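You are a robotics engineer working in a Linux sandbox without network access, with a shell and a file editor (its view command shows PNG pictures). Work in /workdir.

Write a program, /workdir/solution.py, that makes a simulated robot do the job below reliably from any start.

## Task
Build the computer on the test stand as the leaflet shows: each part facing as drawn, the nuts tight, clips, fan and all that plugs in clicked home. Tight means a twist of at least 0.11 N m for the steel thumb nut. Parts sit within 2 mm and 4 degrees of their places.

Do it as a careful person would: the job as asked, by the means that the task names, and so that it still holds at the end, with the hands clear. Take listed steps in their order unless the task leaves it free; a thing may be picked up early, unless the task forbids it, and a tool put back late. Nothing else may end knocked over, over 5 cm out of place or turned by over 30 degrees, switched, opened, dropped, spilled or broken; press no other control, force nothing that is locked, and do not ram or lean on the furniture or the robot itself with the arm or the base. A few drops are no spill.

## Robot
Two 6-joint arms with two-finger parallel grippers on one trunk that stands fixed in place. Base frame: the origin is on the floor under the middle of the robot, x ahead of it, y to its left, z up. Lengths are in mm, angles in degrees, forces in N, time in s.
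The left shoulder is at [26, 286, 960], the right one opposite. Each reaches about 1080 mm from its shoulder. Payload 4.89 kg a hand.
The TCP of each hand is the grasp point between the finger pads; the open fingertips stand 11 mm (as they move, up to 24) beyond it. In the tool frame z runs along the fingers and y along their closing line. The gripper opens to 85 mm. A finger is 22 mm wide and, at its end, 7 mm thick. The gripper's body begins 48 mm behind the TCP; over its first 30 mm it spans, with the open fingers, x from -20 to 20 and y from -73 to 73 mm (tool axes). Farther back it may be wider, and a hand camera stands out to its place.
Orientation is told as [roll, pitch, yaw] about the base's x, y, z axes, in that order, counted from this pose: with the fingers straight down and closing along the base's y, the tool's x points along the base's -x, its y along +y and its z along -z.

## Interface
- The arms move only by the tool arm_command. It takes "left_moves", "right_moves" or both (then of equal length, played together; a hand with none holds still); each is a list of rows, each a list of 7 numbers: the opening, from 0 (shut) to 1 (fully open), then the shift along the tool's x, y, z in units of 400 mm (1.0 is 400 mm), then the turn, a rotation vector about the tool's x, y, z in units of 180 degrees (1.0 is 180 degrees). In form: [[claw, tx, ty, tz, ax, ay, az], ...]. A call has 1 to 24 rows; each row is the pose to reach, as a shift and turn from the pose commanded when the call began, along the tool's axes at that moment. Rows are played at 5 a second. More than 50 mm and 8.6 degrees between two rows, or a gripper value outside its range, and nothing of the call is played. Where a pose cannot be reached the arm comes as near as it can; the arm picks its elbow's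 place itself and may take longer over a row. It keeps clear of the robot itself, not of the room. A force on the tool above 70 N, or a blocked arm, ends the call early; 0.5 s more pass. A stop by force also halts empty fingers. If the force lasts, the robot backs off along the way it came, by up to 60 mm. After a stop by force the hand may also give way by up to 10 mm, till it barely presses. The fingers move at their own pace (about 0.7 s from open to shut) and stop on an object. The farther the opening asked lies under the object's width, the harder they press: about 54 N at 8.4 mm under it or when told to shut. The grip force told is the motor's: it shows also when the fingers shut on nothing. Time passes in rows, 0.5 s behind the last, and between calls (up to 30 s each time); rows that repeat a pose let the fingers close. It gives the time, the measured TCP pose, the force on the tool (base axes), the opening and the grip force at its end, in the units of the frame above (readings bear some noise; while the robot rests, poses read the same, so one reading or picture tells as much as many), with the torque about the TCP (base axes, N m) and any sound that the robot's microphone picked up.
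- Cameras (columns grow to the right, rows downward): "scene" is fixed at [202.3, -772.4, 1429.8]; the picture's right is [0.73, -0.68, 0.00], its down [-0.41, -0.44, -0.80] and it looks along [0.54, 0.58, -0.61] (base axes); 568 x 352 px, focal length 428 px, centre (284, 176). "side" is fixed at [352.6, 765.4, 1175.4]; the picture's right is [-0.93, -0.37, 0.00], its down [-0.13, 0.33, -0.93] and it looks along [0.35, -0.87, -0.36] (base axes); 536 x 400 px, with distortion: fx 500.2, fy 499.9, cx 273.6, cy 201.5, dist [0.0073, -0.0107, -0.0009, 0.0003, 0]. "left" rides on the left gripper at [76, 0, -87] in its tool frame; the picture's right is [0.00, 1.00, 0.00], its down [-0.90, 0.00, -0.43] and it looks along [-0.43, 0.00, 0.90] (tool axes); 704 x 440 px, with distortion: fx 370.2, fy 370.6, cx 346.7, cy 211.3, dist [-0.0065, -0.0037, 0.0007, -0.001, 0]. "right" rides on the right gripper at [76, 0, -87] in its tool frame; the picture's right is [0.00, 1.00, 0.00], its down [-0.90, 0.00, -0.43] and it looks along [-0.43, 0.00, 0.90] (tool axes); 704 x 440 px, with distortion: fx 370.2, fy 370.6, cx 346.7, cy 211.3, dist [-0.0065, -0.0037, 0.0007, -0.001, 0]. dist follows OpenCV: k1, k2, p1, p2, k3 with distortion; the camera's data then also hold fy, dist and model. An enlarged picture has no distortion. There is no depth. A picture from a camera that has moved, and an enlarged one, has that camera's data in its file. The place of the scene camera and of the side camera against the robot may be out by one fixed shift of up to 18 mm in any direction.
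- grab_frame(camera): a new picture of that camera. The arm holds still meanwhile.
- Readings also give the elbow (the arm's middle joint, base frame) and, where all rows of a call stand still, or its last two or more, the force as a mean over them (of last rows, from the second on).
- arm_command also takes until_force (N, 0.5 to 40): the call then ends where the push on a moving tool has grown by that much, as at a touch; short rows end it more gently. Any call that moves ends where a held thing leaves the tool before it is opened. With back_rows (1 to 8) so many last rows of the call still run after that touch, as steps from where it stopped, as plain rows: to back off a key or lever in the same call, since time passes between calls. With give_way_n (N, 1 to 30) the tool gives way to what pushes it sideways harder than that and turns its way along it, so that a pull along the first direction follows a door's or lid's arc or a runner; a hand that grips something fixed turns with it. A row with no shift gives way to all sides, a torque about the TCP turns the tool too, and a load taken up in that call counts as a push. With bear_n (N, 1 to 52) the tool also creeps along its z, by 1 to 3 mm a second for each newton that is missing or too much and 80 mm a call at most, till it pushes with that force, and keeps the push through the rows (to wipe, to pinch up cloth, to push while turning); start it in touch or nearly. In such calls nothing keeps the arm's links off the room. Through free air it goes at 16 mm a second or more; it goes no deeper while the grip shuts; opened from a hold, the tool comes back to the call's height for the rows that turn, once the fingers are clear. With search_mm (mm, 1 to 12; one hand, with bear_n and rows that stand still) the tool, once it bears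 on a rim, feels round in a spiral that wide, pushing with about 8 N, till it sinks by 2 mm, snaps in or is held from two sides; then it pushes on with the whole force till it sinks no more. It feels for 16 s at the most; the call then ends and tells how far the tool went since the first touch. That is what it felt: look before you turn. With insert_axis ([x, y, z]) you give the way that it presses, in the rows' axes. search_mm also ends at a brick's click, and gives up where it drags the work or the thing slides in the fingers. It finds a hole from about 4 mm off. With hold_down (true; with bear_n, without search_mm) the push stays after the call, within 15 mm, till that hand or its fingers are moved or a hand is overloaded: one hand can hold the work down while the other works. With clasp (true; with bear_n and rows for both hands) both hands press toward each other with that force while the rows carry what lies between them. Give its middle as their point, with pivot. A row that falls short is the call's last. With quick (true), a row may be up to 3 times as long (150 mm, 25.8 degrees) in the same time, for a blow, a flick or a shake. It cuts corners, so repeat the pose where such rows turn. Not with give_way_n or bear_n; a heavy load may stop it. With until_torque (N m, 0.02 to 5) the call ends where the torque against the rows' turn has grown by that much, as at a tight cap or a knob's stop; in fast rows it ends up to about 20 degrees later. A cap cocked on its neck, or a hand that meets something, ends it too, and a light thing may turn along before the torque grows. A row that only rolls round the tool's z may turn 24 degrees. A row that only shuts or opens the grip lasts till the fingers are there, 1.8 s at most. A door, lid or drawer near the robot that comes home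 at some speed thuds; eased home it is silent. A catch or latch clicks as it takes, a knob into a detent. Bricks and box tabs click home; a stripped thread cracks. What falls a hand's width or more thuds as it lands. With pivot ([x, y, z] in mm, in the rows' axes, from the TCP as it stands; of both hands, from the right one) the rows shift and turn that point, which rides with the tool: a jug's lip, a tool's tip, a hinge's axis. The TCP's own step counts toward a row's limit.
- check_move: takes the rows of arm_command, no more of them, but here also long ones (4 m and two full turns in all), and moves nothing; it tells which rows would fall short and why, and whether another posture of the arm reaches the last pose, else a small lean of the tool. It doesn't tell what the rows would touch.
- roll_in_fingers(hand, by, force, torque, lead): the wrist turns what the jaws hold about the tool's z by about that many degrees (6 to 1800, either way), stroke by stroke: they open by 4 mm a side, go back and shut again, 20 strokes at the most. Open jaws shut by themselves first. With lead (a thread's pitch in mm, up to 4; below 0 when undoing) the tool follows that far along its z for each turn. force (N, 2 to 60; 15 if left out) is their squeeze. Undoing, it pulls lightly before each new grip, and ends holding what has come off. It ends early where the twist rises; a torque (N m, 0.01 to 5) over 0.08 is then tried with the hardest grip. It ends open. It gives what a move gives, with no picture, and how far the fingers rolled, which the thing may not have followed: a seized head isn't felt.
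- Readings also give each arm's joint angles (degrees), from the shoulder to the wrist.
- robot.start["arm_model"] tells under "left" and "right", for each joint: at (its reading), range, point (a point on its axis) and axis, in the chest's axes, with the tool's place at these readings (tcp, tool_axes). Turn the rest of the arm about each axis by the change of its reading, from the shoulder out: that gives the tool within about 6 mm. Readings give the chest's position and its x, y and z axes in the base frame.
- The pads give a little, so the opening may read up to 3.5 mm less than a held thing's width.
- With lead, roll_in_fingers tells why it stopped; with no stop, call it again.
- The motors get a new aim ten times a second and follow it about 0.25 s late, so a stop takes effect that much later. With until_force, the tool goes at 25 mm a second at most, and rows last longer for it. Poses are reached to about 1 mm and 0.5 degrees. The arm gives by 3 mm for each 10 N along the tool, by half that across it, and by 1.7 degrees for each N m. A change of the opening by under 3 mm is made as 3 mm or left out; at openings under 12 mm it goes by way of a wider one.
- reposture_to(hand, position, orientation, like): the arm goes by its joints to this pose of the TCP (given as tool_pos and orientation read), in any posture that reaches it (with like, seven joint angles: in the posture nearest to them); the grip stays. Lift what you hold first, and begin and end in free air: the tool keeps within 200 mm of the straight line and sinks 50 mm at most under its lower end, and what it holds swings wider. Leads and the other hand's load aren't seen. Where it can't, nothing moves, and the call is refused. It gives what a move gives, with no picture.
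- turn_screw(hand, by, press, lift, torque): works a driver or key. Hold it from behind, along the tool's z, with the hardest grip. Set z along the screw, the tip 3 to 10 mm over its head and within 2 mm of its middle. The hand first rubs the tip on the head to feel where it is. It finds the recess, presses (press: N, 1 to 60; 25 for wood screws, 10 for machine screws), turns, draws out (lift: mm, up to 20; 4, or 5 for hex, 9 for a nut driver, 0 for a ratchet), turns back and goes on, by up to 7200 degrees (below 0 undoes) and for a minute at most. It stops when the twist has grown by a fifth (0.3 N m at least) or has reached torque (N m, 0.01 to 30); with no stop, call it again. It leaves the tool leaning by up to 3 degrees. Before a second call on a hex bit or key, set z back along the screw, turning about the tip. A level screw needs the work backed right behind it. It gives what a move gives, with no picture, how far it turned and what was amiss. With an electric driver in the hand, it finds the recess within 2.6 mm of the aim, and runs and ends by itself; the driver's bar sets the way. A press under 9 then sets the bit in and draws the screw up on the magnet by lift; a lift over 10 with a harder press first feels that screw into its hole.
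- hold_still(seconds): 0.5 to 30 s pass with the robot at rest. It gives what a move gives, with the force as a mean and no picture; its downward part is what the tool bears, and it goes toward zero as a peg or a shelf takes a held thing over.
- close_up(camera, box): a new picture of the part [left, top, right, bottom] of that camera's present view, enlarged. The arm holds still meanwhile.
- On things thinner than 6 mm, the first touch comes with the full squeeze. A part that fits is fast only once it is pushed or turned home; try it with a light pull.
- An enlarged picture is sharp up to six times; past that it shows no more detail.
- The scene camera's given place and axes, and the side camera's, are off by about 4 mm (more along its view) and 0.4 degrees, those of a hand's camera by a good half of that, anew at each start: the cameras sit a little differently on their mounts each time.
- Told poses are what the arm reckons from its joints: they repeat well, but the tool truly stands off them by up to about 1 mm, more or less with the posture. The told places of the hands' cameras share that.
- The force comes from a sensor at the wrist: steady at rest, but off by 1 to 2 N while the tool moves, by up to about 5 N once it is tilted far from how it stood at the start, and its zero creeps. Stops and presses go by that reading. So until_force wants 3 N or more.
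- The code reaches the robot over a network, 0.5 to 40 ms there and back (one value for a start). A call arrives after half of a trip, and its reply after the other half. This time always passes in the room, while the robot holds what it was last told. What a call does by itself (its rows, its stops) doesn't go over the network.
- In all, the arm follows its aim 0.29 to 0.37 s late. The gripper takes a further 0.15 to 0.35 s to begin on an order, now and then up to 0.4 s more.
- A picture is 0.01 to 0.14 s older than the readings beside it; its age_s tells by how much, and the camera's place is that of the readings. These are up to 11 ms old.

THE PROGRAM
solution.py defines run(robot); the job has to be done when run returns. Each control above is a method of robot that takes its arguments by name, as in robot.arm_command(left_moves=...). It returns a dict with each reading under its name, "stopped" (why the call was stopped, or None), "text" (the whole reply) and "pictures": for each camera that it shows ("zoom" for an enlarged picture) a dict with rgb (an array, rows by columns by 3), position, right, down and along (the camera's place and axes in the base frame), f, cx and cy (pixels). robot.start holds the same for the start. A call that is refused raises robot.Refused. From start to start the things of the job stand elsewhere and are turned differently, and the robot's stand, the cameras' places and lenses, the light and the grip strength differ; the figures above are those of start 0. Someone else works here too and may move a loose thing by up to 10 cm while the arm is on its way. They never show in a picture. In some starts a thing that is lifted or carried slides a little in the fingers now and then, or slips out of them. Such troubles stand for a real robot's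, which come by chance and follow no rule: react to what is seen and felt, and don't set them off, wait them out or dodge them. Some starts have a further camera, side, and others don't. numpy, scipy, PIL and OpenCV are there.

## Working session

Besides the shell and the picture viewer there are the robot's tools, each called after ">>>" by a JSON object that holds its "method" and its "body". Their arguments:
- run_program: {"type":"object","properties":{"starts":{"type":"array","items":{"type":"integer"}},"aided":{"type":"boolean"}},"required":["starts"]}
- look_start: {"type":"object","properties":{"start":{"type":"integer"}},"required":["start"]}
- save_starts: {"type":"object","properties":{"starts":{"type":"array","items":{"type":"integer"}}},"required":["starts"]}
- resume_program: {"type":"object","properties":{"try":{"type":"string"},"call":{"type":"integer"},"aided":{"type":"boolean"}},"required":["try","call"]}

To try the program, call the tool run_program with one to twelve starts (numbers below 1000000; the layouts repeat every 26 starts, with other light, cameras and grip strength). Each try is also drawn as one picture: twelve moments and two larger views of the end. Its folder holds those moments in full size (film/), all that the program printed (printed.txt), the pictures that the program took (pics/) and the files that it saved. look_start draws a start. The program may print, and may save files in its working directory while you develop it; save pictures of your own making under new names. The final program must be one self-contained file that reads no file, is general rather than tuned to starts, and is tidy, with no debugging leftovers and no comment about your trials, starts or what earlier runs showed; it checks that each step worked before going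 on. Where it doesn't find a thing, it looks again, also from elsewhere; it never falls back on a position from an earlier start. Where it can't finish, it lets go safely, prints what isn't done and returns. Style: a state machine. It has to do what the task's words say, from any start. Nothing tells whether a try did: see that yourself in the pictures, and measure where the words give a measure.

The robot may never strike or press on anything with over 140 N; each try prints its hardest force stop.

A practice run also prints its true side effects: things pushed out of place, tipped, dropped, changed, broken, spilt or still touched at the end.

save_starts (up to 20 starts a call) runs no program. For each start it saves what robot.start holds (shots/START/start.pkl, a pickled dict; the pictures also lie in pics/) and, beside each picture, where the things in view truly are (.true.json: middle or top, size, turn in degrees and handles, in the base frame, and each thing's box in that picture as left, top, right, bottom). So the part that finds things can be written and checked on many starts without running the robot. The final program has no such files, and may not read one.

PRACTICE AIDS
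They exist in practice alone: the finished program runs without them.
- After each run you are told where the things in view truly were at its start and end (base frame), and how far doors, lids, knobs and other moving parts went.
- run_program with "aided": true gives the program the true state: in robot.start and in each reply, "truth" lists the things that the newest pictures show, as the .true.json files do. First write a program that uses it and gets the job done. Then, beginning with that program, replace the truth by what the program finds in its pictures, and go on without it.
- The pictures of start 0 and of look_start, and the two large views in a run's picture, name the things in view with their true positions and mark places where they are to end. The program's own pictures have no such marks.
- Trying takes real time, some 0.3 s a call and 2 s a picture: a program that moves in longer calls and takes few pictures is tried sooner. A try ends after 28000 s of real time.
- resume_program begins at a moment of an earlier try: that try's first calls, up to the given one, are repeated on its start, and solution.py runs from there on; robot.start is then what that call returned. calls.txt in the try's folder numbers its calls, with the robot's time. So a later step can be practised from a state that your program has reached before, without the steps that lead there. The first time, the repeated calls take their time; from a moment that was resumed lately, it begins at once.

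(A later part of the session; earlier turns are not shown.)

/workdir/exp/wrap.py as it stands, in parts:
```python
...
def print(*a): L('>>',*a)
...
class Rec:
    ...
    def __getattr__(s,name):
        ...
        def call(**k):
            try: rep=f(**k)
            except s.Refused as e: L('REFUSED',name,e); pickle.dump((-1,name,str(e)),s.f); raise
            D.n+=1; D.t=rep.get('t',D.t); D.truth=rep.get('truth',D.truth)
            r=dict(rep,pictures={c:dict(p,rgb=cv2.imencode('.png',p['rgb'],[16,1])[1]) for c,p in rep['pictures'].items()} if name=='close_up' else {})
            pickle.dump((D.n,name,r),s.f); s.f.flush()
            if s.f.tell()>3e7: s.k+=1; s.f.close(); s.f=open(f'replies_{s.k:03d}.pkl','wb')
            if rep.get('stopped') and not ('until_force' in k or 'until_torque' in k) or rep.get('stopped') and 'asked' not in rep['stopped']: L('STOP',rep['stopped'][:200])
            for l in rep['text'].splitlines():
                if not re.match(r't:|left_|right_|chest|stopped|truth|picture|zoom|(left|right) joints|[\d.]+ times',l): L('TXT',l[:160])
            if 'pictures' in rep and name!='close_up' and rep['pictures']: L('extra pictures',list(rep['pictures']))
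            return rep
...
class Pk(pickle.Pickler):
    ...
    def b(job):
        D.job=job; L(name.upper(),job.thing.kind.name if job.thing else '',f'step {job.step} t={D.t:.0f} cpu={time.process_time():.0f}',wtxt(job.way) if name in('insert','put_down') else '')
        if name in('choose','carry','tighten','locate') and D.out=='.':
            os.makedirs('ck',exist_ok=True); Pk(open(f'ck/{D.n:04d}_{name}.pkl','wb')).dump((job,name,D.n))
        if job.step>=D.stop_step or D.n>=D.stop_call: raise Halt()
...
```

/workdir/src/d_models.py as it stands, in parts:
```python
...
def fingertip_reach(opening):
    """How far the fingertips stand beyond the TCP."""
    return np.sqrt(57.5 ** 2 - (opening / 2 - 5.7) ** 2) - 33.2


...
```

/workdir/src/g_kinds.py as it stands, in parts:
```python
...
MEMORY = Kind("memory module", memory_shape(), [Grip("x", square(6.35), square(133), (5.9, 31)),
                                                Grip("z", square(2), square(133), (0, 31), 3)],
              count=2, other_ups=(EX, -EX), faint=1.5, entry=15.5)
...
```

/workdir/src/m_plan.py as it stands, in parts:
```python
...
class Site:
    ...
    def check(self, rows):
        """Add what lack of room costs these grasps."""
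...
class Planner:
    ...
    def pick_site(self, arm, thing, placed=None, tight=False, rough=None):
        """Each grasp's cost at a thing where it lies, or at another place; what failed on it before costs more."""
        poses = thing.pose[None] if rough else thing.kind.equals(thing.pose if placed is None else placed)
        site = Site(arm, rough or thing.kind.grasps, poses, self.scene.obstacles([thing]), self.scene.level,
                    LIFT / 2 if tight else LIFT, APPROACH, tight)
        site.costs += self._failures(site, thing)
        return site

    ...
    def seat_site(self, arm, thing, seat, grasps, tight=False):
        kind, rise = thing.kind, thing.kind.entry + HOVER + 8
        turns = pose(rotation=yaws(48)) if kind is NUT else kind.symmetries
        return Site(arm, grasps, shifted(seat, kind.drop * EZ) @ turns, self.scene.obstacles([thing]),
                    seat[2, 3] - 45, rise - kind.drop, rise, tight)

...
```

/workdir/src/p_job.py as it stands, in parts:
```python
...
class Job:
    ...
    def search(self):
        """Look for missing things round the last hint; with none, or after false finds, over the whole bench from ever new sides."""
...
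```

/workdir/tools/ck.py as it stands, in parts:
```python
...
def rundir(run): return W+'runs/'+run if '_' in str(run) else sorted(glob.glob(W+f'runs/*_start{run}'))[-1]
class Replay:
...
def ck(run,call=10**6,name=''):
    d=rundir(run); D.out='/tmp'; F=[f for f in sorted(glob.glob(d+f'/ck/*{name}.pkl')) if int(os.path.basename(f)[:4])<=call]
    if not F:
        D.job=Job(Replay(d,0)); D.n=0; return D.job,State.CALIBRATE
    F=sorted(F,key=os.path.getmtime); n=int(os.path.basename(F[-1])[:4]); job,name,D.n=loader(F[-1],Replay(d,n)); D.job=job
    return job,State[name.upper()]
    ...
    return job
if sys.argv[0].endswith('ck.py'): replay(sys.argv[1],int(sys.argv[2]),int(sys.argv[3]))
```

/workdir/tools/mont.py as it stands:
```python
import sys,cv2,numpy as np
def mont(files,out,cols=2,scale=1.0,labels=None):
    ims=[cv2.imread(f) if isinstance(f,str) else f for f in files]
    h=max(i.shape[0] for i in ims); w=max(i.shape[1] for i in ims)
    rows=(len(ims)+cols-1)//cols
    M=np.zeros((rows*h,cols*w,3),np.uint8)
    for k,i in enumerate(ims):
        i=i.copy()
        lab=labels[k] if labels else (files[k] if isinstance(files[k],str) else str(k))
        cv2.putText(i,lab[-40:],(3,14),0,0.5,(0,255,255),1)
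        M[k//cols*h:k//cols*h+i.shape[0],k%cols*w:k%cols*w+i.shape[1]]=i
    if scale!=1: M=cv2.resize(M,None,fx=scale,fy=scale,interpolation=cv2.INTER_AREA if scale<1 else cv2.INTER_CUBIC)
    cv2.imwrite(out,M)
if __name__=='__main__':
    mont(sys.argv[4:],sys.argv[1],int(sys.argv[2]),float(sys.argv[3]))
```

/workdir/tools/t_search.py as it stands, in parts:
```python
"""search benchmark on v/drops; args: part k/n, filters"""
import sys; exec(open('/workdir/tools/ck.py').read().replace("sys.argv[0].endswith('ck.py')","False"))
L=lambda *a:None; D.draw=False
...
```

```bash
cd /workdir; O=runs/059_start112/o; python tools/mont.py /tmp/m.png 1 1.0 $O/1225_09_held_memory_module.jpg $O/1264_12_loc_memory_module.jpg $O/1312_18_loc_memory_module.jpg; grep -n "def memory_shape" -A14 src/d_models.py
```

```text
139:def memory_shape():
140-    return Shape([box(square(1.9), square(133.4), (0, 5.9), GOLD),
141-                  box(square(6.35), (-54, 66.7), (5.9, 31), MEMORY_GREEN),
142-                  box(square(6.35), (-66.7, -54), (5.9, 31), WHITE)])
143-
144-
145-def power_shape():
146-    return Shape([box(square(6.7), square(50.1), (0, 6.1), WHITE), box(square(10.6), square(52.2), (6.1, 14.1), WHITE),
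147-                  box((-3.1, -1.1), square(52.1), (14.1, 38), CARD_GOLD),
148-                  box(decal(-3.1), square(44.4), (17.7, 34.1), WHITE)]
149-                 + [cylinder("z", (14.1, 35), (2, y), 5.9, COPPER if y < 0 else BLACK, sides=16)
150-                    for y in (-20, -12, 4, 12, 20)])
151-
152-
153-def card_solids(plug, length, height, colour):
```

View /tmp/m.png

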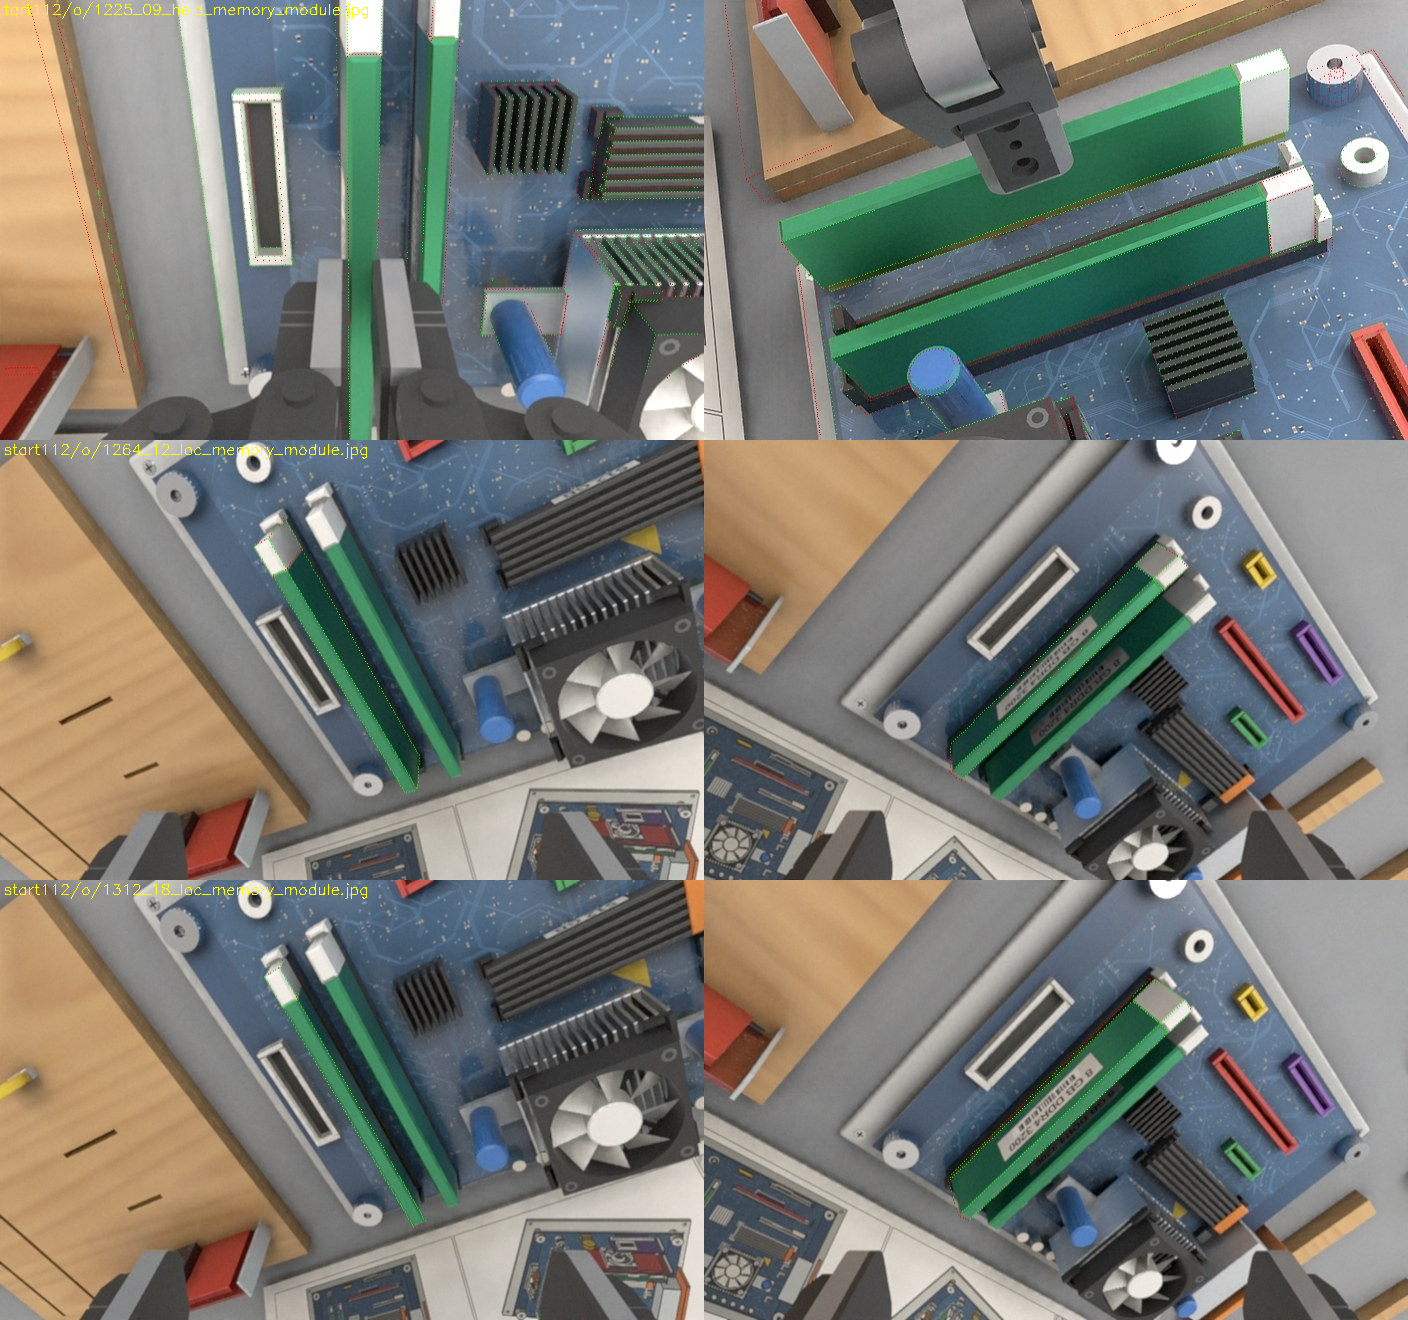

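```bash
cd /workdir; python - <<'E'
import re,glob,numpy as np,collections
S=collections.defaultdict(list)
for f in glob.glob('runs/05[0-9]_*/log.txt')+glob.glob('runs/04[5-9]_*/log.txt'):
    st=('',''); cur=None
    for l in open(f):
        m=re.match(r'\[\d+\] ([A-Z_]+) (.*?) step',l)
        if m:
            st=(m[1],m[2])
            if m[1] not in('CHECK','INSERT'): cur=None
            if m[1]=='INSERT': w=re.search(r'/w(\d+) in part \[(.*?)\]',l); wid=(w[1],w[2]) if w else None
        m=re.search(r'\[(\d+)\]   held (\d) ([\d.]+) change in tool \[(.*?)\] \[(.*?)\]',l)
        if m and st[0]=='INSERT': cur=[float(m[5].split()[0]),[],wid,0,f[5:-8]+':'+m[1]]; S[st[1]].append(cur)
        if cur and ('seek True' in l or 'seek False' in l): cur[3]=1
        m=re.search(r'seat error \[(.*?)\]',l)
        if m and cur: cur[1].append(float(m[1].split()[2]))
for k in('memory module','storage stick','processor','beeper','cooler clip','fan'):
    v=[c for c in S[k] if c[1]]
    print(k,[(c[0],c[1][-1],'s'*c[3]) for c in sorted(v) if abs(c[0])>1.6])
    print('   others: median turn',np.median([c[1][-1] for c in v if abs(c[0])<=1.6]),'seek',np.mean([c[3] for c in v if abs(c[0])<=1.6]).round(2))
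E
```

```text
memory module [(-1.7, 1.1, 's'), (1.7, 1.4, 's'), (1.7, 0.6, 's'), (1.7, 1.8, 's'), (1.8, 2.1, 's'), (1.8, 1.9, 's'), (1.9, 1.7, 's'), (2.0, 1.7, 's'), (2.1, 0.8, 's'), (2.1, 1.1, 's'), (2.2, 1.6, 's'), (2.2, 2.1, 's'), (2.3, 2.4, 's'), (2.5, 2.3, 's'), (2.8, 1.5, 's'), (2.9, 2.2, 's'), (3.3, 2.3, 's'), (3.8, 4.3, 's'), (3.9, 2.5, 's')]
   others: median turn 0.9 seek 0.99
storage stick [(-3.0, 1.0, ''), (-2.3, 0.4, ''), (-2.0, 0.5, ''), (3.5, 0.3, ''), (3.7, 0.6, '')]
   others: median turn 0.5 seek 0.0
processor [(1.9, 2.0, ''), (2.3, 1.6, ''), (2.4, 1.9, ''), (2.7, 1.7, ''), (3.1, 1.2, ''), (3.5, 1.9, ''), (3.5, 1.9, ''), (4.1, 1.9, ''), (4.1, 1.9, ''), (4.2, 1.7, ''), (4.5, 2.0, '')]
   others: median turn 1.7 seek 0.0
beeper [(-5.5, 0.5, ''), (-4.4, 0.5, ''), (-3.1, 1.0, ''), (-2.7, 0.6, ''), (-2.3, 0.7, ''), (-2.0, 0.8, ''), (-2.0, 0.8, ''), (-2.0, 0.9, ''), (-2.0, 1.6, ''), (-1.9, 0.6, ''), (-1.8, 0.8, ''), (-1.8, 1.9, ''), (-1.7, 0.2, ''), (-1.7, 0.7, ''), (-1.7, 1.2, ''), (-1.7, 1.4, '')]
   others: median turn 0.7 seek 0.0
cooler clip [(1.9, 0.8, '')]
   others: median turn 0.4 seek 0.12
fan [(1.7, 0.2, ''), (2.6, 0.2, '')]
   others: median turn 0.35 seek 0.0
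```

```bash
cd /workdir; export OMP_NUM_THREADS=1; cat src/f_clear.py | sed -n 1,85p | grep -n "def finger_spans" -A22; grep -n "def fingertip_reach" -A5 src/*.py; grep -h "INSERT memory" runs/05*/log.txt | sed 's/.*step \([0-9]*\).*in part \[\(.*\)\]\[.*/\1 \2/' | sort | uniq -c | sort -rn | head -12
cat > /tmp/t4.py <<'E'
exec(open('/workdir/tools/ck.py').read().replace("sys.argv[0].endswith","False and sys.argv[0].endswith"))
L=lambda *a:None
job,st=ck('059_start112',1208,'locate')
sc=job.scene; pl=job.crew.planner; th=job.thing; arm=job.arms[1]
G=MEMORY.grasps
for name,site in (('seat',pl.seat_site(arm,th,job.seat,G)),('pick',pl.pick_site(arm,th))):
    rows=np.flatnonzero((np.abs(G.tools[:,1,3])<0.1)&(G.tools[:,2,2]<-0.999))
    site.check(rows)
    print(name,[(round(31-G.tools[r,2,3]+fingertip_reach(6.35),1),round(G.costs[r],1),round(site.costs[r].min(),1)) for r in rows[::2]])
E
python /tmp/t4.py
```

```text
58:def finger_spans(opening, squeezed=None):
59-    """Boxes round the fingers in the tool's frame; with squeezed, round all they sweep on shutting that far."""
60-    inner = (opening if squeezed is None else squeezed) / 2
61-    face, tip = opening / 2, fingertip_reach(2 * inner)
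62-    spans = []
63-    for sign in (-1, 1):
64-        spans += [((-11, 11), (sign * inner, sign * (face + 7)), (tip - 39, tip)),
65-                  ((-7.5, 7.5), (sign * (inner + 6), sign * (face + 13.2)), (tip - 41, tip - 6.3))]
66-    return spans
67-
68-
69-def body_spans(opening):
70-    """Boxes round the rest of the hand: knuckles, palm, housing, sensor box, camera, its stalk, and the wrist."""
71-    tip, knuckle, link = fingertip_reach(opening), 47 + 0.36 * opening, 66 + 0.13 * opening
72-    spans = [((-16, 16), (sign * opening / 2, sign * knuckle), (tip - 58, tip - 39)) for sign in (-1, 1)]
73-    return spans + [((-21, 21), (-link, link), (-96, tip - 58)), ((-38, 38), (-42, 42), (-165, -96)),
74-                    ((-57, -30), (-20, 20), (-122, -82)), ((60, 102), (-16, 16), (-117, -82)),
75-                    ((37, 70), (-8, 8), (-128, -100)), ((-41, 41), (-41, 41), (-295, -165))]
76-
77-
78-def link_boxes(kinematics, postures):
79-    """Boxes round upper arm, forearm and the two wrist links, tagged by posture."""
80-    elbow, first, second, third, inward = kinematics.chain(postures)[1]
src/d_models.py:211:def fingertip_reach(opening):
src/d_models.py-212-    """How far the fingertips stand beyond the TCP."""
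src/d_models.py-213-    return np.sqrt(57.5 ** 2 - (opening / 2 - 5.7) ** 2) - 33.2
src/d_models.py-214-
src/d_models.py-215-
src/d_models.py-216-def pad_shape(opening):
     34 12 -0.   0.  50.7
     31 11   0.  -19.   42.2
      2 11   0.  -17.6  43.6
      1 12  0.  -3.4 52.1
      1 12   0.  -58.5  51.7
seat [(np.float64(2.2), np.float64(7.8), np.float64(inf)), (np.float64(3.2), np.float64(6.1), np.float64(inf)), (np.float64(4.5), np.float64(4.9), np.float64(inf)), (np.float64(5.8), np.float64(4.3), np.float64(inf)), (np.float64(7.2), np.float64(3.8), np.float64(inf)), (np.float64(8.6), np.float64(3.5), np.float64(inf)), (np.float64(10.5), np.float64(3.1), np.float64(inf)), (np.float64(13.0), np.float64(2.7), np.float64(inf)), (np.float64(16.0), np.float64(2.4), np.float64(inf)), (np.float64(20.0), np.float64(2.1), np.float64(inf)), (np.float64(25.0), np.float64(1.7), np.float64(inf))]
pick [(np.float64(2.2), np.float64(7.8), np.float64(3.9)), (np.float64(3.2), np.float64(6.1), np.float64(3.9)), (np.float64(4.5), np.float64(4.9), np.float64(3.9)), (np.float64(5.8), np.float64(4.3), np.float64(3.9)), (np.float64(7.2), np.float64(3.8), np.float64(3.9)), (np.float64(8.6), np.float64(3.5), np.float64(3.9)), (np.float64(10.5), np.float64(3.1), np.float64(3.9)), (np.float64(13.0), np.float64(2.7), np.float64(3.9)), (np.float64(16.0), np.float64(2.4), np.float64(3.9)), (np.float64(20.0), np.float64(2.1), np.float64(4.8)), (np.float64(25.0), np.float64(1.7), np.float64(inf))]
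```

```bash
cd /workdir; export OMP_NUM_THREADS=1; cat > /tmp/t5.py <<'E'
exec(open('/workdir/tools/ck.py').read().replace("sys.argv[0].endswith","False and sys.argv[0].endswith"))
L=lambda *a:None
R=Replay(rundir('059_start112'),1200).R
ims={n:cv2.imdecode(r['pictures']['zoom']['rgb'],1)[...,::-1] for n,name,r in R if name=='close_up' and 1200<n<1315}
print(list(ims))
def crop(n,x,y,s=60): return cv2.resize(ims[n][max(y-s,0):max(y-s,0)+2*s,x-s:x+s],(480,480),interpolation=cv2.INTER_CUBIC)
k=sorted(ims); a=[n for n in k if 1219<n<1226]; b=[n for n in k if 1260<n<1265]
cv2.imwrite('/tmp/m.png',np.vstack([np.hstack([crop(a[-1],560,80),crop(a[-1],95,250),crop(a[0],362,50)]),np.hstack([crop(b[0],295,95),crop(b[0],425,320),crop(b[1],470,130)])]))
E
python /tmp/t5.py; grep -n "^def " src/c_solid.py
```

```text
[1204, 1206, 1208, 1210, 1212, 1214, 1220, 1223, 1256, 1258, 1260, 1262, 1264, 1266, 1272, 1275, 1293, 1295, 1297, 1299, 1301, 1310, 1312, 1314]
28:def extrude(axis, span, polygon, colour, smooth=False, far_polygon=None):
36:def box(xs, ys, zs, colour):
40:def about(middle, size):
44:def cylinder(axis, span, centre, diameter, colour, far_diameter=None, sides=24):
51:def wall(axis, span, inner, outer, zs, lead, colour):
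58:def socket(centre, inner, outer, zs, lead, colour, corners=None):
110:def trace(bodies, view, pixels):
```

View /tmp/m.png

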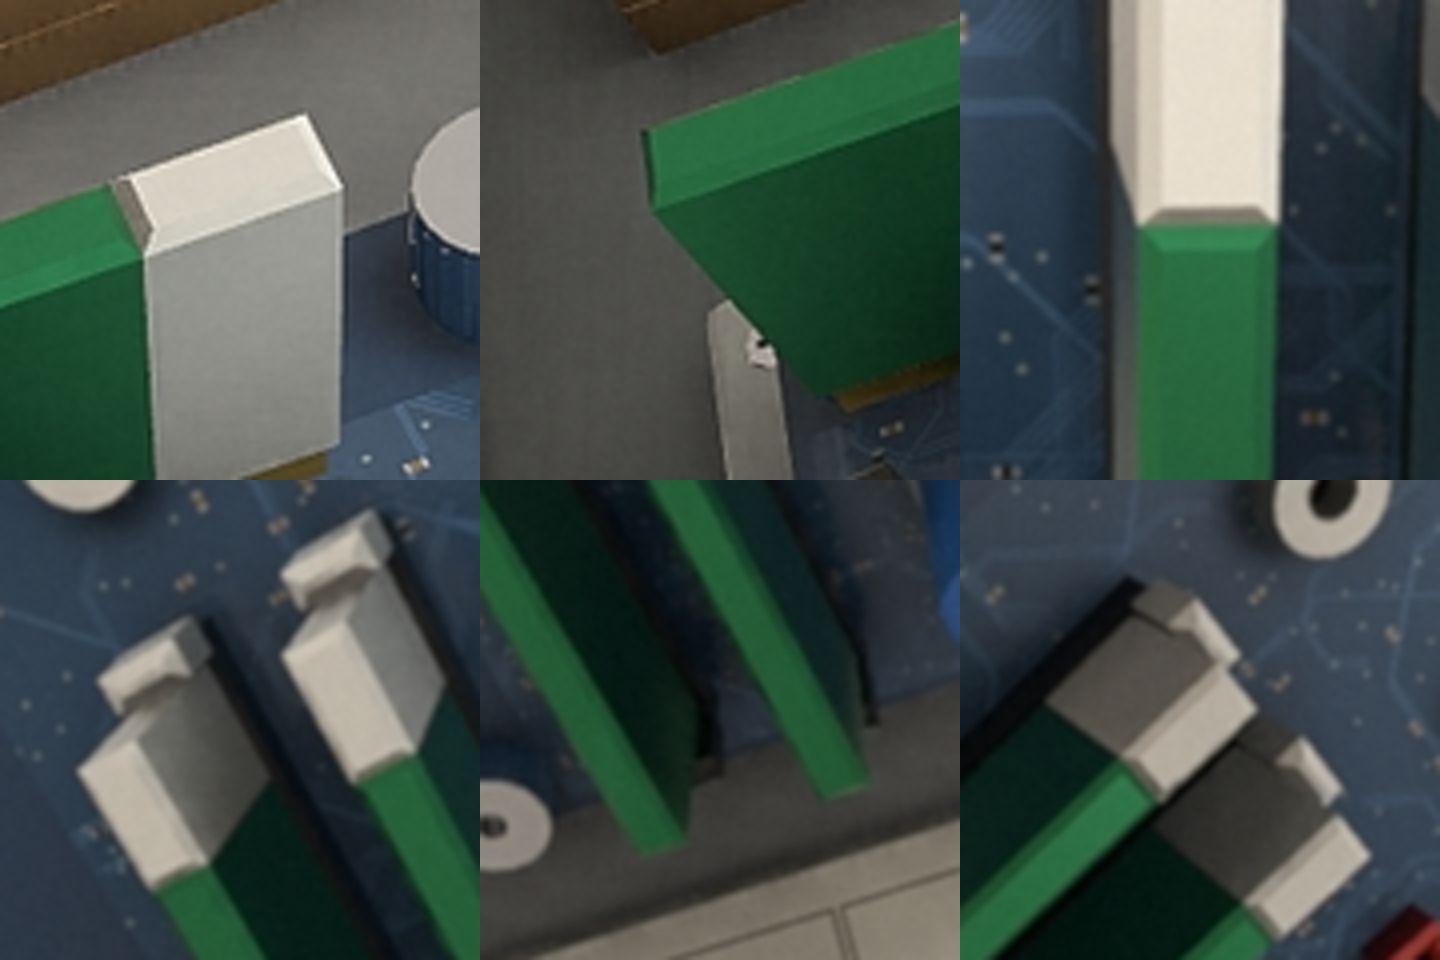

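```bash
cd /workdir; tools/lg 059_start112 140 760 150 | grep -v "register\|settle\|grips True\|CHOOSE\|LOCATE\|CARRY\|RECOVER\|pregrasp\|stroke\|until_force': 6" | grep -n "nut\|  at \|seek\|feel\|held\|way_" | cut -d: -f2- | head -150
```

```text
[144]   feel {'until_force': 4.0} True [-0.1  0.3  9.4] F [ 1.8  0.4 -0.1]
[151]   way_aside r9/t7/w44 in part [-2.5 18.5 21.8][90.  0. -0.] 0.6s
[158] STOP stopped in row 15 (right hand): the held thing left the tool; the commanded pose is now the measured one
[158] >> put_down: the right arm was stopped: stopped in row 15 (right hand): the held thing left the tool; the commanded pose is now the measured one
[171]   relocate thumb nut True 0.50 [-71.9  67.2   4.9][  3.6  -5.2 100.5] moved [ 0.6  0.4 -0.7] err 
[171]   way_aside r13/t16/w16 in part [ 0.6  0.  30.4][180.  10. 180.] 0.2s
[171] PICK thumb nut step 0 t=395 cpu=57 
[177] PUT_DOWN thumb nut step 0 t=406 cpu=57 r7/t15/w16 in part [ 0.6  0.  30.4][180.  10. 180.]
[179]   feel {'until_force': 4.0} True [0.4 0.5 8.7] F [ 1.  -0.1  0.5]
[187]   way_to_seat r11/t20/w22 in part [ 25.  -14.1  27.7][180.  20. -90.] 0.3s
[202]   held 3 0.41 change in tool [0.5 1.3 1.7] [ 0.7 -0.6 -0. ]
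[204]   feel {'until_force': 4.0} True [0.6 0.5 4.2] F [ 1.3 -0.5 -1.9]
[217]   relocate thumb nut True 0.79 [-204.8 -141.2   10.7][  -0.6    1.2 -122.4] moved [ 0.2  1.3 -5.7] err 
[217]   way_to_seat l12/t1/w16 in part [-0.   0.  28.5][180.   0. 180.] 0.7s
[217] PICK thumb nut step 1 t=507 cpu=64 
[223] INSERT thumb nut step 1 t=519 cpu=64 l3/t0/w16 in part [-0.   0.  28.5][180.   0. 180.]
[230]   held 2 0.79 change in tool [ 0.1 -0.1 -1.4] [ 0.8  0.5 -0.4]
[232]   feel {'until_force': 4.0} True [0.6 0.3 7.6] F [-0.6  0.1  1.5]
[233]      at [0.4 0.4 3.6] [-0.1 -0.2  0. ] F [-2.4  0.9  9.8] 
[234]      at [0.5 0.4 3.6] [ 0.  -0.2  0. ] F [-1.9  0.3 14.9] 
[236]      seek [-0.4 -1.4  0.1] [0.2 0.2 0. ] F [0.2 0.4 1.9] STOPPED
[236]   seek True
[238]      seek [-0.3 -1.4  0.1] [0.2 0.2 0. ] F [-0.4  0.5  1.4] STOPPED
[240]      seek [-0.4 -1.3  0.1] [-0.1  0.1  0. ] F [-0.1 -0.7  0.6] STOPPED
[242]      seek [-0.4 -1.4  0.1] [ 0.2 -0.   0.1] F [0.6 0.1 1.2] STOPPED
[243]      at [-0.5 -1.4  0.1] [ 0.2 -0.1  0.1] F [ 0.3 -0.2  9.5] 
[246] TIGHTEN thumb nut step 1 t=565 cpu=64 
[275] CHECK thumb nut step 1 t=670 cpu=65 
[281] >> thumb nut fitted
[285]   relocate thumb nut True 0.64 [ -92.2 -237.6    2.8][ 1.9 -7.  93. ] moved [-2.4 -0.6  1.8] err 
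[285]   way_to_seat l14/t13/w16 in part [-2.9  0.  27.6][180.  20. 180.] 0.7s
[285] PICK thumb nut step 2 t=687 cpu=66 
[289] >> pick: the thumb nut is no longer where it was
[297]   relocate thumb nut True 0.58 [ 102.6 -226.4    2.9][   0.6   -0.5 -148.4] moved [ 0.6 -0.4  0.5] err 
[297]   way_to_seat l14/t20/w16 in part [ 2.9  0.  27.6][180.  20.   0.] 0.6s
[297] PICK thumb nut step 2 t=720 cpu=67 
[307] INSERT thumb nut step 2 t=744 cpu=67 l4/t20/w16 in part [ 2.9  0.  27.6][180.  20.   0.]
[312]   held 2 0.86 change in tool [-1.4  0.  -0. ] [-0.  -0.1 -0.1]
[316]   feel {'until_force': 4.0} True [-1.   0.4  5.5] F [1.1 0.3 2.1]
[317]      at [-0.8  0.5  1.5] [-0.   0.2  0. ] F [-4.7  3.9 10.2] 
[318]      at [-0.7  0.4  1.4] [ 0.1  0.2 -0.1] F [-3.   2.4 14.8] 
[320]      seek [-0.5  0.4  1.4] [ 0.2  0.5 -0.3] F [0.6 0.6 2.4] STOPPED
[322]      seek [-0.8  0.5  1.4] [-0.2 -0.3 -0.2] F [ 0.6 -0.2  2.7] STOPPED
[324]      seek [-0.8  0.4  1.3] [ 0.1 -0.2 -0.1] F [1.2 0.7 2.4] STOPPED
[325]      at [-0.7  0.2  1.4] [ 0.5 -0.2 -0.2] F [-1.5  1.8 10.5] 
[328] TIGHTEN thumb nut step 2 t=785 cpu=67 
[458] CHECK thumb nut step 2 t=1183 cpu=68 
[459] >> thumb nut fitted
[465]   relocate thumb nut True 0.81 [ -91.6 -237.5    3.4][ 0.1 -4.8 94.6] moved [ 0.2 -0.4  0.7] err 
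[465]   way_to_seat r10/t5/w16 in part [-0.   0.  23.8][180.   0. 180.] 0.7s
[465] PICK thumb nut step 3 t=1200 cpu=69 
[471] INSERT thumb nut step 3 t=1213 cpu=69 r3/t0/w16 in part [-0.   0.  23.8][180.   0. 180.]
[478]   held 2 0.62 change in tool [-4.5  1.4  4.3] [ 1.3 -0.6 -0.4]
[480]   feel {'until_force': 4.0} True [-0.3 -0.5  4. ] F [ 1.4 -0.8  0.5]
[482]      seek [ 1.9 -0.5  0.3] [-0.1  0.5 -0. ] F [-3.4 -0.9  8.6] 
[484]      seek [-2.8  2.8 -2.8] [ 0.   0.4 -0. ] F [ 1.4 -1.3 -0.2] 
[486]      seek [-3.   1.2 -5.6] [0.7 0.4 0.2] F [ 0.8 -0.2 -0.7] STOPPED
[487] >> insert: the nut slides over the thread, so it is upside down
[488] PUT_DOWN thumb nut step 3 t=1245 cpu=70 r6/t1/w16 in part [  4.2  -2.  -18.1][-1.3  0.6  0.4]
[490]   feel {'until_force': 4.0} True [ 0.2 -0.4  4.9] F [ 1.1 -1.5 -0.2]
[499]   relocate thumb nut True 0.74 [-206.6 -130.7   21.3][ 179.3    0.7 -143.9] moved [-3.8  4.   1.1] err 
[499]   way_to_turn r22/t51/w16 in part [ 13.3   0.  -16.6][  0. -50.   0.] 1.3s
[499] PICK thumb nut step 3 t=1273 cpu=71 
[508] PUT_DOWN thumb nut step 3 t=1297 cpu=71 r10/t29/w16 in part [ 13.3   0.  -16.6][  0. -50.   0.]
[510]   feel {'until_force': 4.0} True [0.4 0.2 7.5] F [ 2.7 -1.1  0.2]
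[519]   relocate thumb nut True 0.45 [-197.9 -190.8   18.3][-92.5 -79.6  95.3] moved [ 2.1 -0.7 -4.8] err 
[519]   way_to_turn l16/t10/w16 in part [23.   0.   9.1][-180.   80.    0.] 1.2s
[519] PICK thumb nut step 3 t=1325 cpu=73 
[525] PUT_DOWN thumb nut step 3 t=1340 cpu=74 l13/t42/w16 in part [23.   0.   9.1][-180.   80.    0.]
[528]   feel {'until_force': 4.0} True [ 0.2 -0.6  6.8] F [0.6 0.8 0.8]
[535]   relocate thumb nut True 0.93 [-141.3 -227.6   -0.8][-0.  -0.2 91.4] moved [-2.1  4.8 -4.5] err 
[535]   way_to_seat r11/t0/w16 in part [-0.   0.  27.1][180.   0. 180.] 0.6s
[535] PICK thumb nut step 3 t=1362 cpu=75 
[543] INSERT thumb nut step 3 t=1384 cpu=75 r3/t0/w16 in part [-0.   0.  27.1][180.   0. 180.]
[550]   held 2 0.69 change in tool [-4.1  1.4  4.7] [ 0.2 -2.8  0.1]
[552]   feel {'until_force': 4.0} True [0.3 0.4 3.6] F [ 1.4 -0.7  0.2]
[554]      seek [ 2.6  0.1 -0.5] [ 0.   0.1 -0. ] F [-2.  -0.9  8.2] 
[556]      seek [-2.3  3.7 -4.7] [ 0. -0. -0.] F [ 1.6 -1.1 -1.4] 
[558]      seek [-3.5  1.3 -8.2] [0.6 0.1 0.2] F [-0.2  8.8 -0.4] 
[559] >> insert: the nut slides over the thread, so it is upside down
[560] PUT_DOWN thumb nut step 3 t=1416 cpu=75 r6/t3/w16 in part [  2.6  -1.5 -21.9][-0.2  2.8 -0.1]
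[562]   feel {'until_force': 4.0} True [ 0.8 -0.2  3.9] F [ 1.2 -1.3  0.1]
[571]   relocate thumb nut True 0.75 [-207.6 -127.8   21.2][ 179.1    0.5 -167.5] moved [-2.2  5.2  2. ] err 
[571]   way_to_turn l22/t51/w16 in part [ 13.3   0.  -16.6][  0. -50.   0.] 1.3s
[571] PICK thumb nut step 3 t=1444 cpu=77 
[577] PUT_DOWN thumb nut step 3 t=1458 cpu=77 l10/t29/w16 in part [ 13.3   0.  -16.6][  0. -50.   0.]
[578] STOP stopped in row 23 (left hand): the held thing left the tool; the commanded pose is now the measured one
[578] >> put_down: the left arm was stopped: stopped in row 23 (left hand): the held thing left the tool; the commanded pose is now the measured one
[583]   discovered [('thumb nut', 0.54, [-199, -193, 18])] missing []
[587]   relocate thumb nut True 0.50 [-203.  -196.5   17.6][-90.4  76.2 -60.2] moved [-0.6 -0.3 -0.6] err 
[587]   way_to_turn r16/t10/w16 in part [23.   0.   9.1][180. -80. 180.] 1.0s
[587] PICK thumb nut step 3 t=1487 cpu=86 
[595] PUT_DOWN thumb nut step 3 t=1509 cpu=86 r13/t42/w16 in part [23.   0.   9.1][180. -80. 180.]
[598]   feel {'until_force': 4.0} True [-0.3  0.   7.3] F [-0.2 -0.3  0.7]
[605]   relocate thumb nut True 0.63 [ 104.4 -223.4    2.3][-0.   0.3 92.9] moved [ 4.1 -2.3 -1.8] err 
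[605]   way_to_seat r10/t0/w16 in part [-0.   0.  23.8][180.   0.   0.] 0.9s
[605] PICK thumb nut step 3 t=1531 cpu=87 
[611] INSERT thumb nut step 3 t=1547 cpu=87 r3/t0/w16 in part [-0.   0.  23.8][180.   0.   0.]
[619]   held 2 0.70 change in tool [-1.   1.7 -0. ] [-0.5 -0.  -0. ]
[621]   feel {'until_force': 4.0} True [-0.1  0.   7.7] F [ 1.4 -1.4 -0.2]
[622]      at [-0.3 -0.5 -0.6] [-0.3  0.1 -0.1] F [ 1.6 -4.2 -0.9] 
[624]      seek [ 0.2 -0.8 -3.8] [-0.4  0.5 -0.1] F [ 1.4 -1.5 -1.1] STOPPED
[626]      seek [-0.3 -0.4 -3.7] [-0.6  0.2 -0.1] F [ 1.4 -2.1 -0.9] STOPPED
[628]      seek [-0.7 -2.  -3.8] [ 0.4 -0.1 -0.1] F [3.7 3.7 6. ] 
[629] >> insert: the nut slides over the thread, so it is upside down
[630] PUT_DOWN thumb nut step 3 t=1585 cpu=88 r15/t0/w16 in part [ -1.    1.5 -13.7][   0.5    0.  -180. ]
[632]   feel {'until_force': 4.0} True [-0.3 -0.1  7.3] F [ 1.3 -0.3  0.5]
[641]   relocate thumb nut True 0.80 [-202.1 -196.    21.1][-179.5   -1.    61.3] moved [-1.5  0.1 -3.3] err 
[641]   way_to_turn r22/t39/w16 in part [ 10.5   0.  -19.9][  0.  40. 180.] 1.1s
[641] PICK thumb nut step 3 t=1614 cpu=89 
[649] PUT_DOWN thumb nut step 3 t=1636 cpu=89 r12/t39/w16 in part [ 10.5   0.  -19.9][  0.  40. 180.]
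[652]   feel {'until_force': 4.0} True [ 0.3 -0.1  6.5] F [ 2.8 -0.7 -0.1]
[661]   relocate thumb nut True 0.42 [-197.6 -126.3   18.3][-90.9  56.3  89.8] moved [ 1.9 -1.7 -4.8] err 
[661]   way_to_turn l15/t10/w16 in part [21.8  0.   8.8][-180.   80.    0.] 1.0s
[661] PICK thumb nut step 3 t=1665 cpu=91 
[668] PUT_DOWN thumb nut step 3 t=1681 cpu=91 l17/t42/w16 in part [21.8  0.   8.8][-180.   80.    0.]
[671]   feel {'until_force': 4.0} True [-0.2  0.7  7.4] F [1.5 0.  1. ]
[678]   relocate thumb nut True 0.93 [-143.1 -228.9   -1. ][ 0.2  0.  91.9] moved [-2.1  4.8 -5.5] err 
[678]   way_to_seat r12/t0/w16 in part [-0.   0.  27.1][180.   0. 180.] 0.9s
[678] PICK thumb nut step 3 t=1702 cpu=93 
[686] INSERT thumb nut step 3 t=1725 cpu=93 r3/t0/w16 in part [-0.   0.  27.1][180.   0. 180.]
[693]   held 2 0.56 change in tool [-3.5  1.5  3.5] [ 0.5 -2.6 -0.1]
[695]   feel {'until_force': 4.0} True [-0.1 -0.   4.2] F [ 1.8 -1.4  0. ]
[697]      seek [ 3.1 -0.2  0.3] [ 0. -0. -0.] F [-1.2 -1.1  7.9] 
[699]      seek [-2.3  3.2 -3.4] [ 0. -0. -0.] F [ 1.9 -1.3 -1. ] 
[701]      seek [-3.7  1.5 -6.4] [ 0.7 -0.1  0.3] F [ 0.  10.7  0.6] 
[702] >> insert: the nut slides over the thread, so it is upside down
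[703] PUT_DOWN thumb nut step 3 t=1756 cpu=93 r6/t3/w16 in part [  2.1  -1.8 -20.7][-0.5  2.6  0.1]
[705]   feel {'until_force': 4.0} True [0.5 0.2 4.8] F [ 2.1 -0.9  0.2]
[714]   relocate thumb nut True 0.73 [-208.9 -127.4   21.3][ 179.9    0.4 -179. ] moved [-0.6  5.6  1.2] err 
[714]   way_to_turn r21/t50/w16 in part [ 13.3   0.  -16.6][  0. -50.   0.] 1.3s
[714] PICK thumb nut step 3 t=1784 cpu=95 
[722] PUT_DOWN thumb nut step 3 t=1806 cpu=95 r10/t29/w16 in part [ 13.3   0.  -16.6][  0. -50.   0.]
[725]   feel {'until_force': 4.0} True [-0.1 -0.1  6.6] F [ 2.7 -0.4  0.5]
[734]   relocate thumb nut True 0.45 [-198.4 -192.7   18.1][-91.9 -75.5  92.4] moved [ 0.7  0.2 -3.7] err 
[734]   way_to_turn l16/t10/w16 in part [23.   0.   9.1][-180.   80.    0.] 1.1s
[734] PICK thumb nut step 3 t=1836 cpu=97 
[740] PUT_DOWN thumb nut step 3 t=1850 cpu=97 l13/t42/w16 in part [23.   0.   9.1][-180.   80.    0.]
[743]   feel {'until_force': 4.0} True [-0.3 -0.4  8. ] F [ 1.3 -0.2  1.4]
[750]   relocate thumb nut True 0.94 [-141.1 -228.1   -1.1][-0.1 -0.2 92. ] moved [-1.2  3.5 -5.9] err 
[750]   way_to_seat r12/t0/w16 in part [-0.   0.  27.1][180.   0.   0.] 1.0s
[750] PICK thumb nut step 3 t=1872 cpu=99 
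[760] INSERT thumb nut step 3 t=1897 cpu=99 r3/t0/w16 in part [-0.   0.  27.1][180.   0.   0.]
```

```bash
cd /workdir; O=runs/059_start112/o; python tools/mont.py /tmp/m.png 1 1.0 $O/0478_*held* $O/0550_*held* $O/0619_*held*; tools/lg 059_start112 471 479 150; tools/lg 059_start112 543 551 150;  tools/lg 059_start112 760 800 150 | grep -v stroke
```

```text
[471]   grips True 16.0 16.0
[471] INSERT thumb nut step 3 t=1213 cpu=69 r3/t0/w16 in part [-0.   0.  23.8][180.   0. 180.]
[478]   register [-1.8  0.5 -0.3] [-0.   0.   0.4]
[478]   register [-2.4  0.8  0.4] [-0.   0.2 -0.9]
[478]   held 2 0.62 change in tool [-4.5  1.4  4.3] [ 1.3 -0.6 -0.4]
[543]   grips True 16.0 16.0
[543] INSERT thumb nut step 3 t=1384 cpu=75 r3/t0/w16 in part [-0.   0.  27.1][180.   0. 180.]
[550]   register [-1.7  0.6 -0.1] [-0.   0.   0.5]
[550]   register [-3.1  0.9  1.1] [-0.3  0.1 -0.8]
[550]   held 2 0.69 change in tool [-4.1  1.4  4.7] [ 0.2 -2.8  0.1]
[760]   grips True 16.0 16.0
[760] INSERT thumb nut step 3 t=1897 cpu=99 r3/t0/w16 in part [-0.   0.  27.1][180.   0.   0.]
[767]   register [-0.3 -0.9 -0.6] [0.1 0.1 0.7]
[767]   register [-1.8  0.9  0. ] [ 0.1  0.3 -0.7]
[767]   held 2 0.68 change in tool [-0.7  1.6 -0.9] [-0.1 -0.1 -0. ]
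[769]   feel {'until_force': 4.0} True [-0.2  0.2  7.7] F [ 1.9 -1.4  0.2]
[770]      at [0.  0.1 3.7] [ 0.1 -0.1 -0. ] F [0.6 0.1 9. ] 
[771]      at [0.  0.1 3.7] [-0.  -0.2 -0. ] F [ 1.6 -1.2 12.6] 
[773]      seek [-0.9 -2.1 -0.7] [ 0.3  0.1 -0. ] F [ 2.8  3.8 -1.1] 
[773]   seek True
[775]      seek [ 0.2 -1.7 -3.8] [-0.   0.5 -0. ] F [-5.9 -0.4  0.4] 
[777]      seek [-1.2 -0.9 -3.9] [-0.3 -0.3 -0.1] F [ 6.5 -6.2  6.3] 
[779]      seek [-1.  -1.7 -3.9] [ 0.4 -0.3 -0. ] F [6.5 6.8 6.1] 
[780] >> insert: the nut slides over the thread, so it is upside down
[781] PUT_DOWN thumb nut step 3 t=1938 cpu=99 r7/t0/w16 in part [ -0.6   1.6 -16.1][   0.1    0.1 -180. ]
[784]   feel {'until_force': 4.0} True [-0.3 -0.5  9. ] F [ 2.1 -1.2  0. ]
[787] CHOOSE thumb nut step 3 t=1953 cpu=99 
[787] LOCATE thumb nut step 3 t=1953 cpu=99 
[791]   relocate thumb nut True 0.85 [ 100.9 -230.4   13.8][177.8   0.3   6.7] moved [-2.7  2.4  2. ] err 
[791]   way_to_turn r16/t38/w16 in part [ 13.    0.  -14.4][  0. -40.   0.] 1.2s
[791] PICK thumb nut step 3 t=1960 cpu=101 
[793]   pregrasp [-0.5  0.2 -2.4] open 30.0
[795]   feel {'until_force': 6} False [-0.5  0.3  0.5] F [ 2.3 -1.7 -0.3]
[796]   grips True 15.2 16.0
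[797]   grips True 15.2 16.0
[797] PUT_DOWN thumb nut step 3 t=1975 cpu=101 r18/t39/w16 in part [ 13.    0.  -14.4][  0. -40.   0.]
[799]   feel {'until_force': 4.0} True [ 0.3 -0.2  9.9] F [ 1.7 -0.6  0. ]
```

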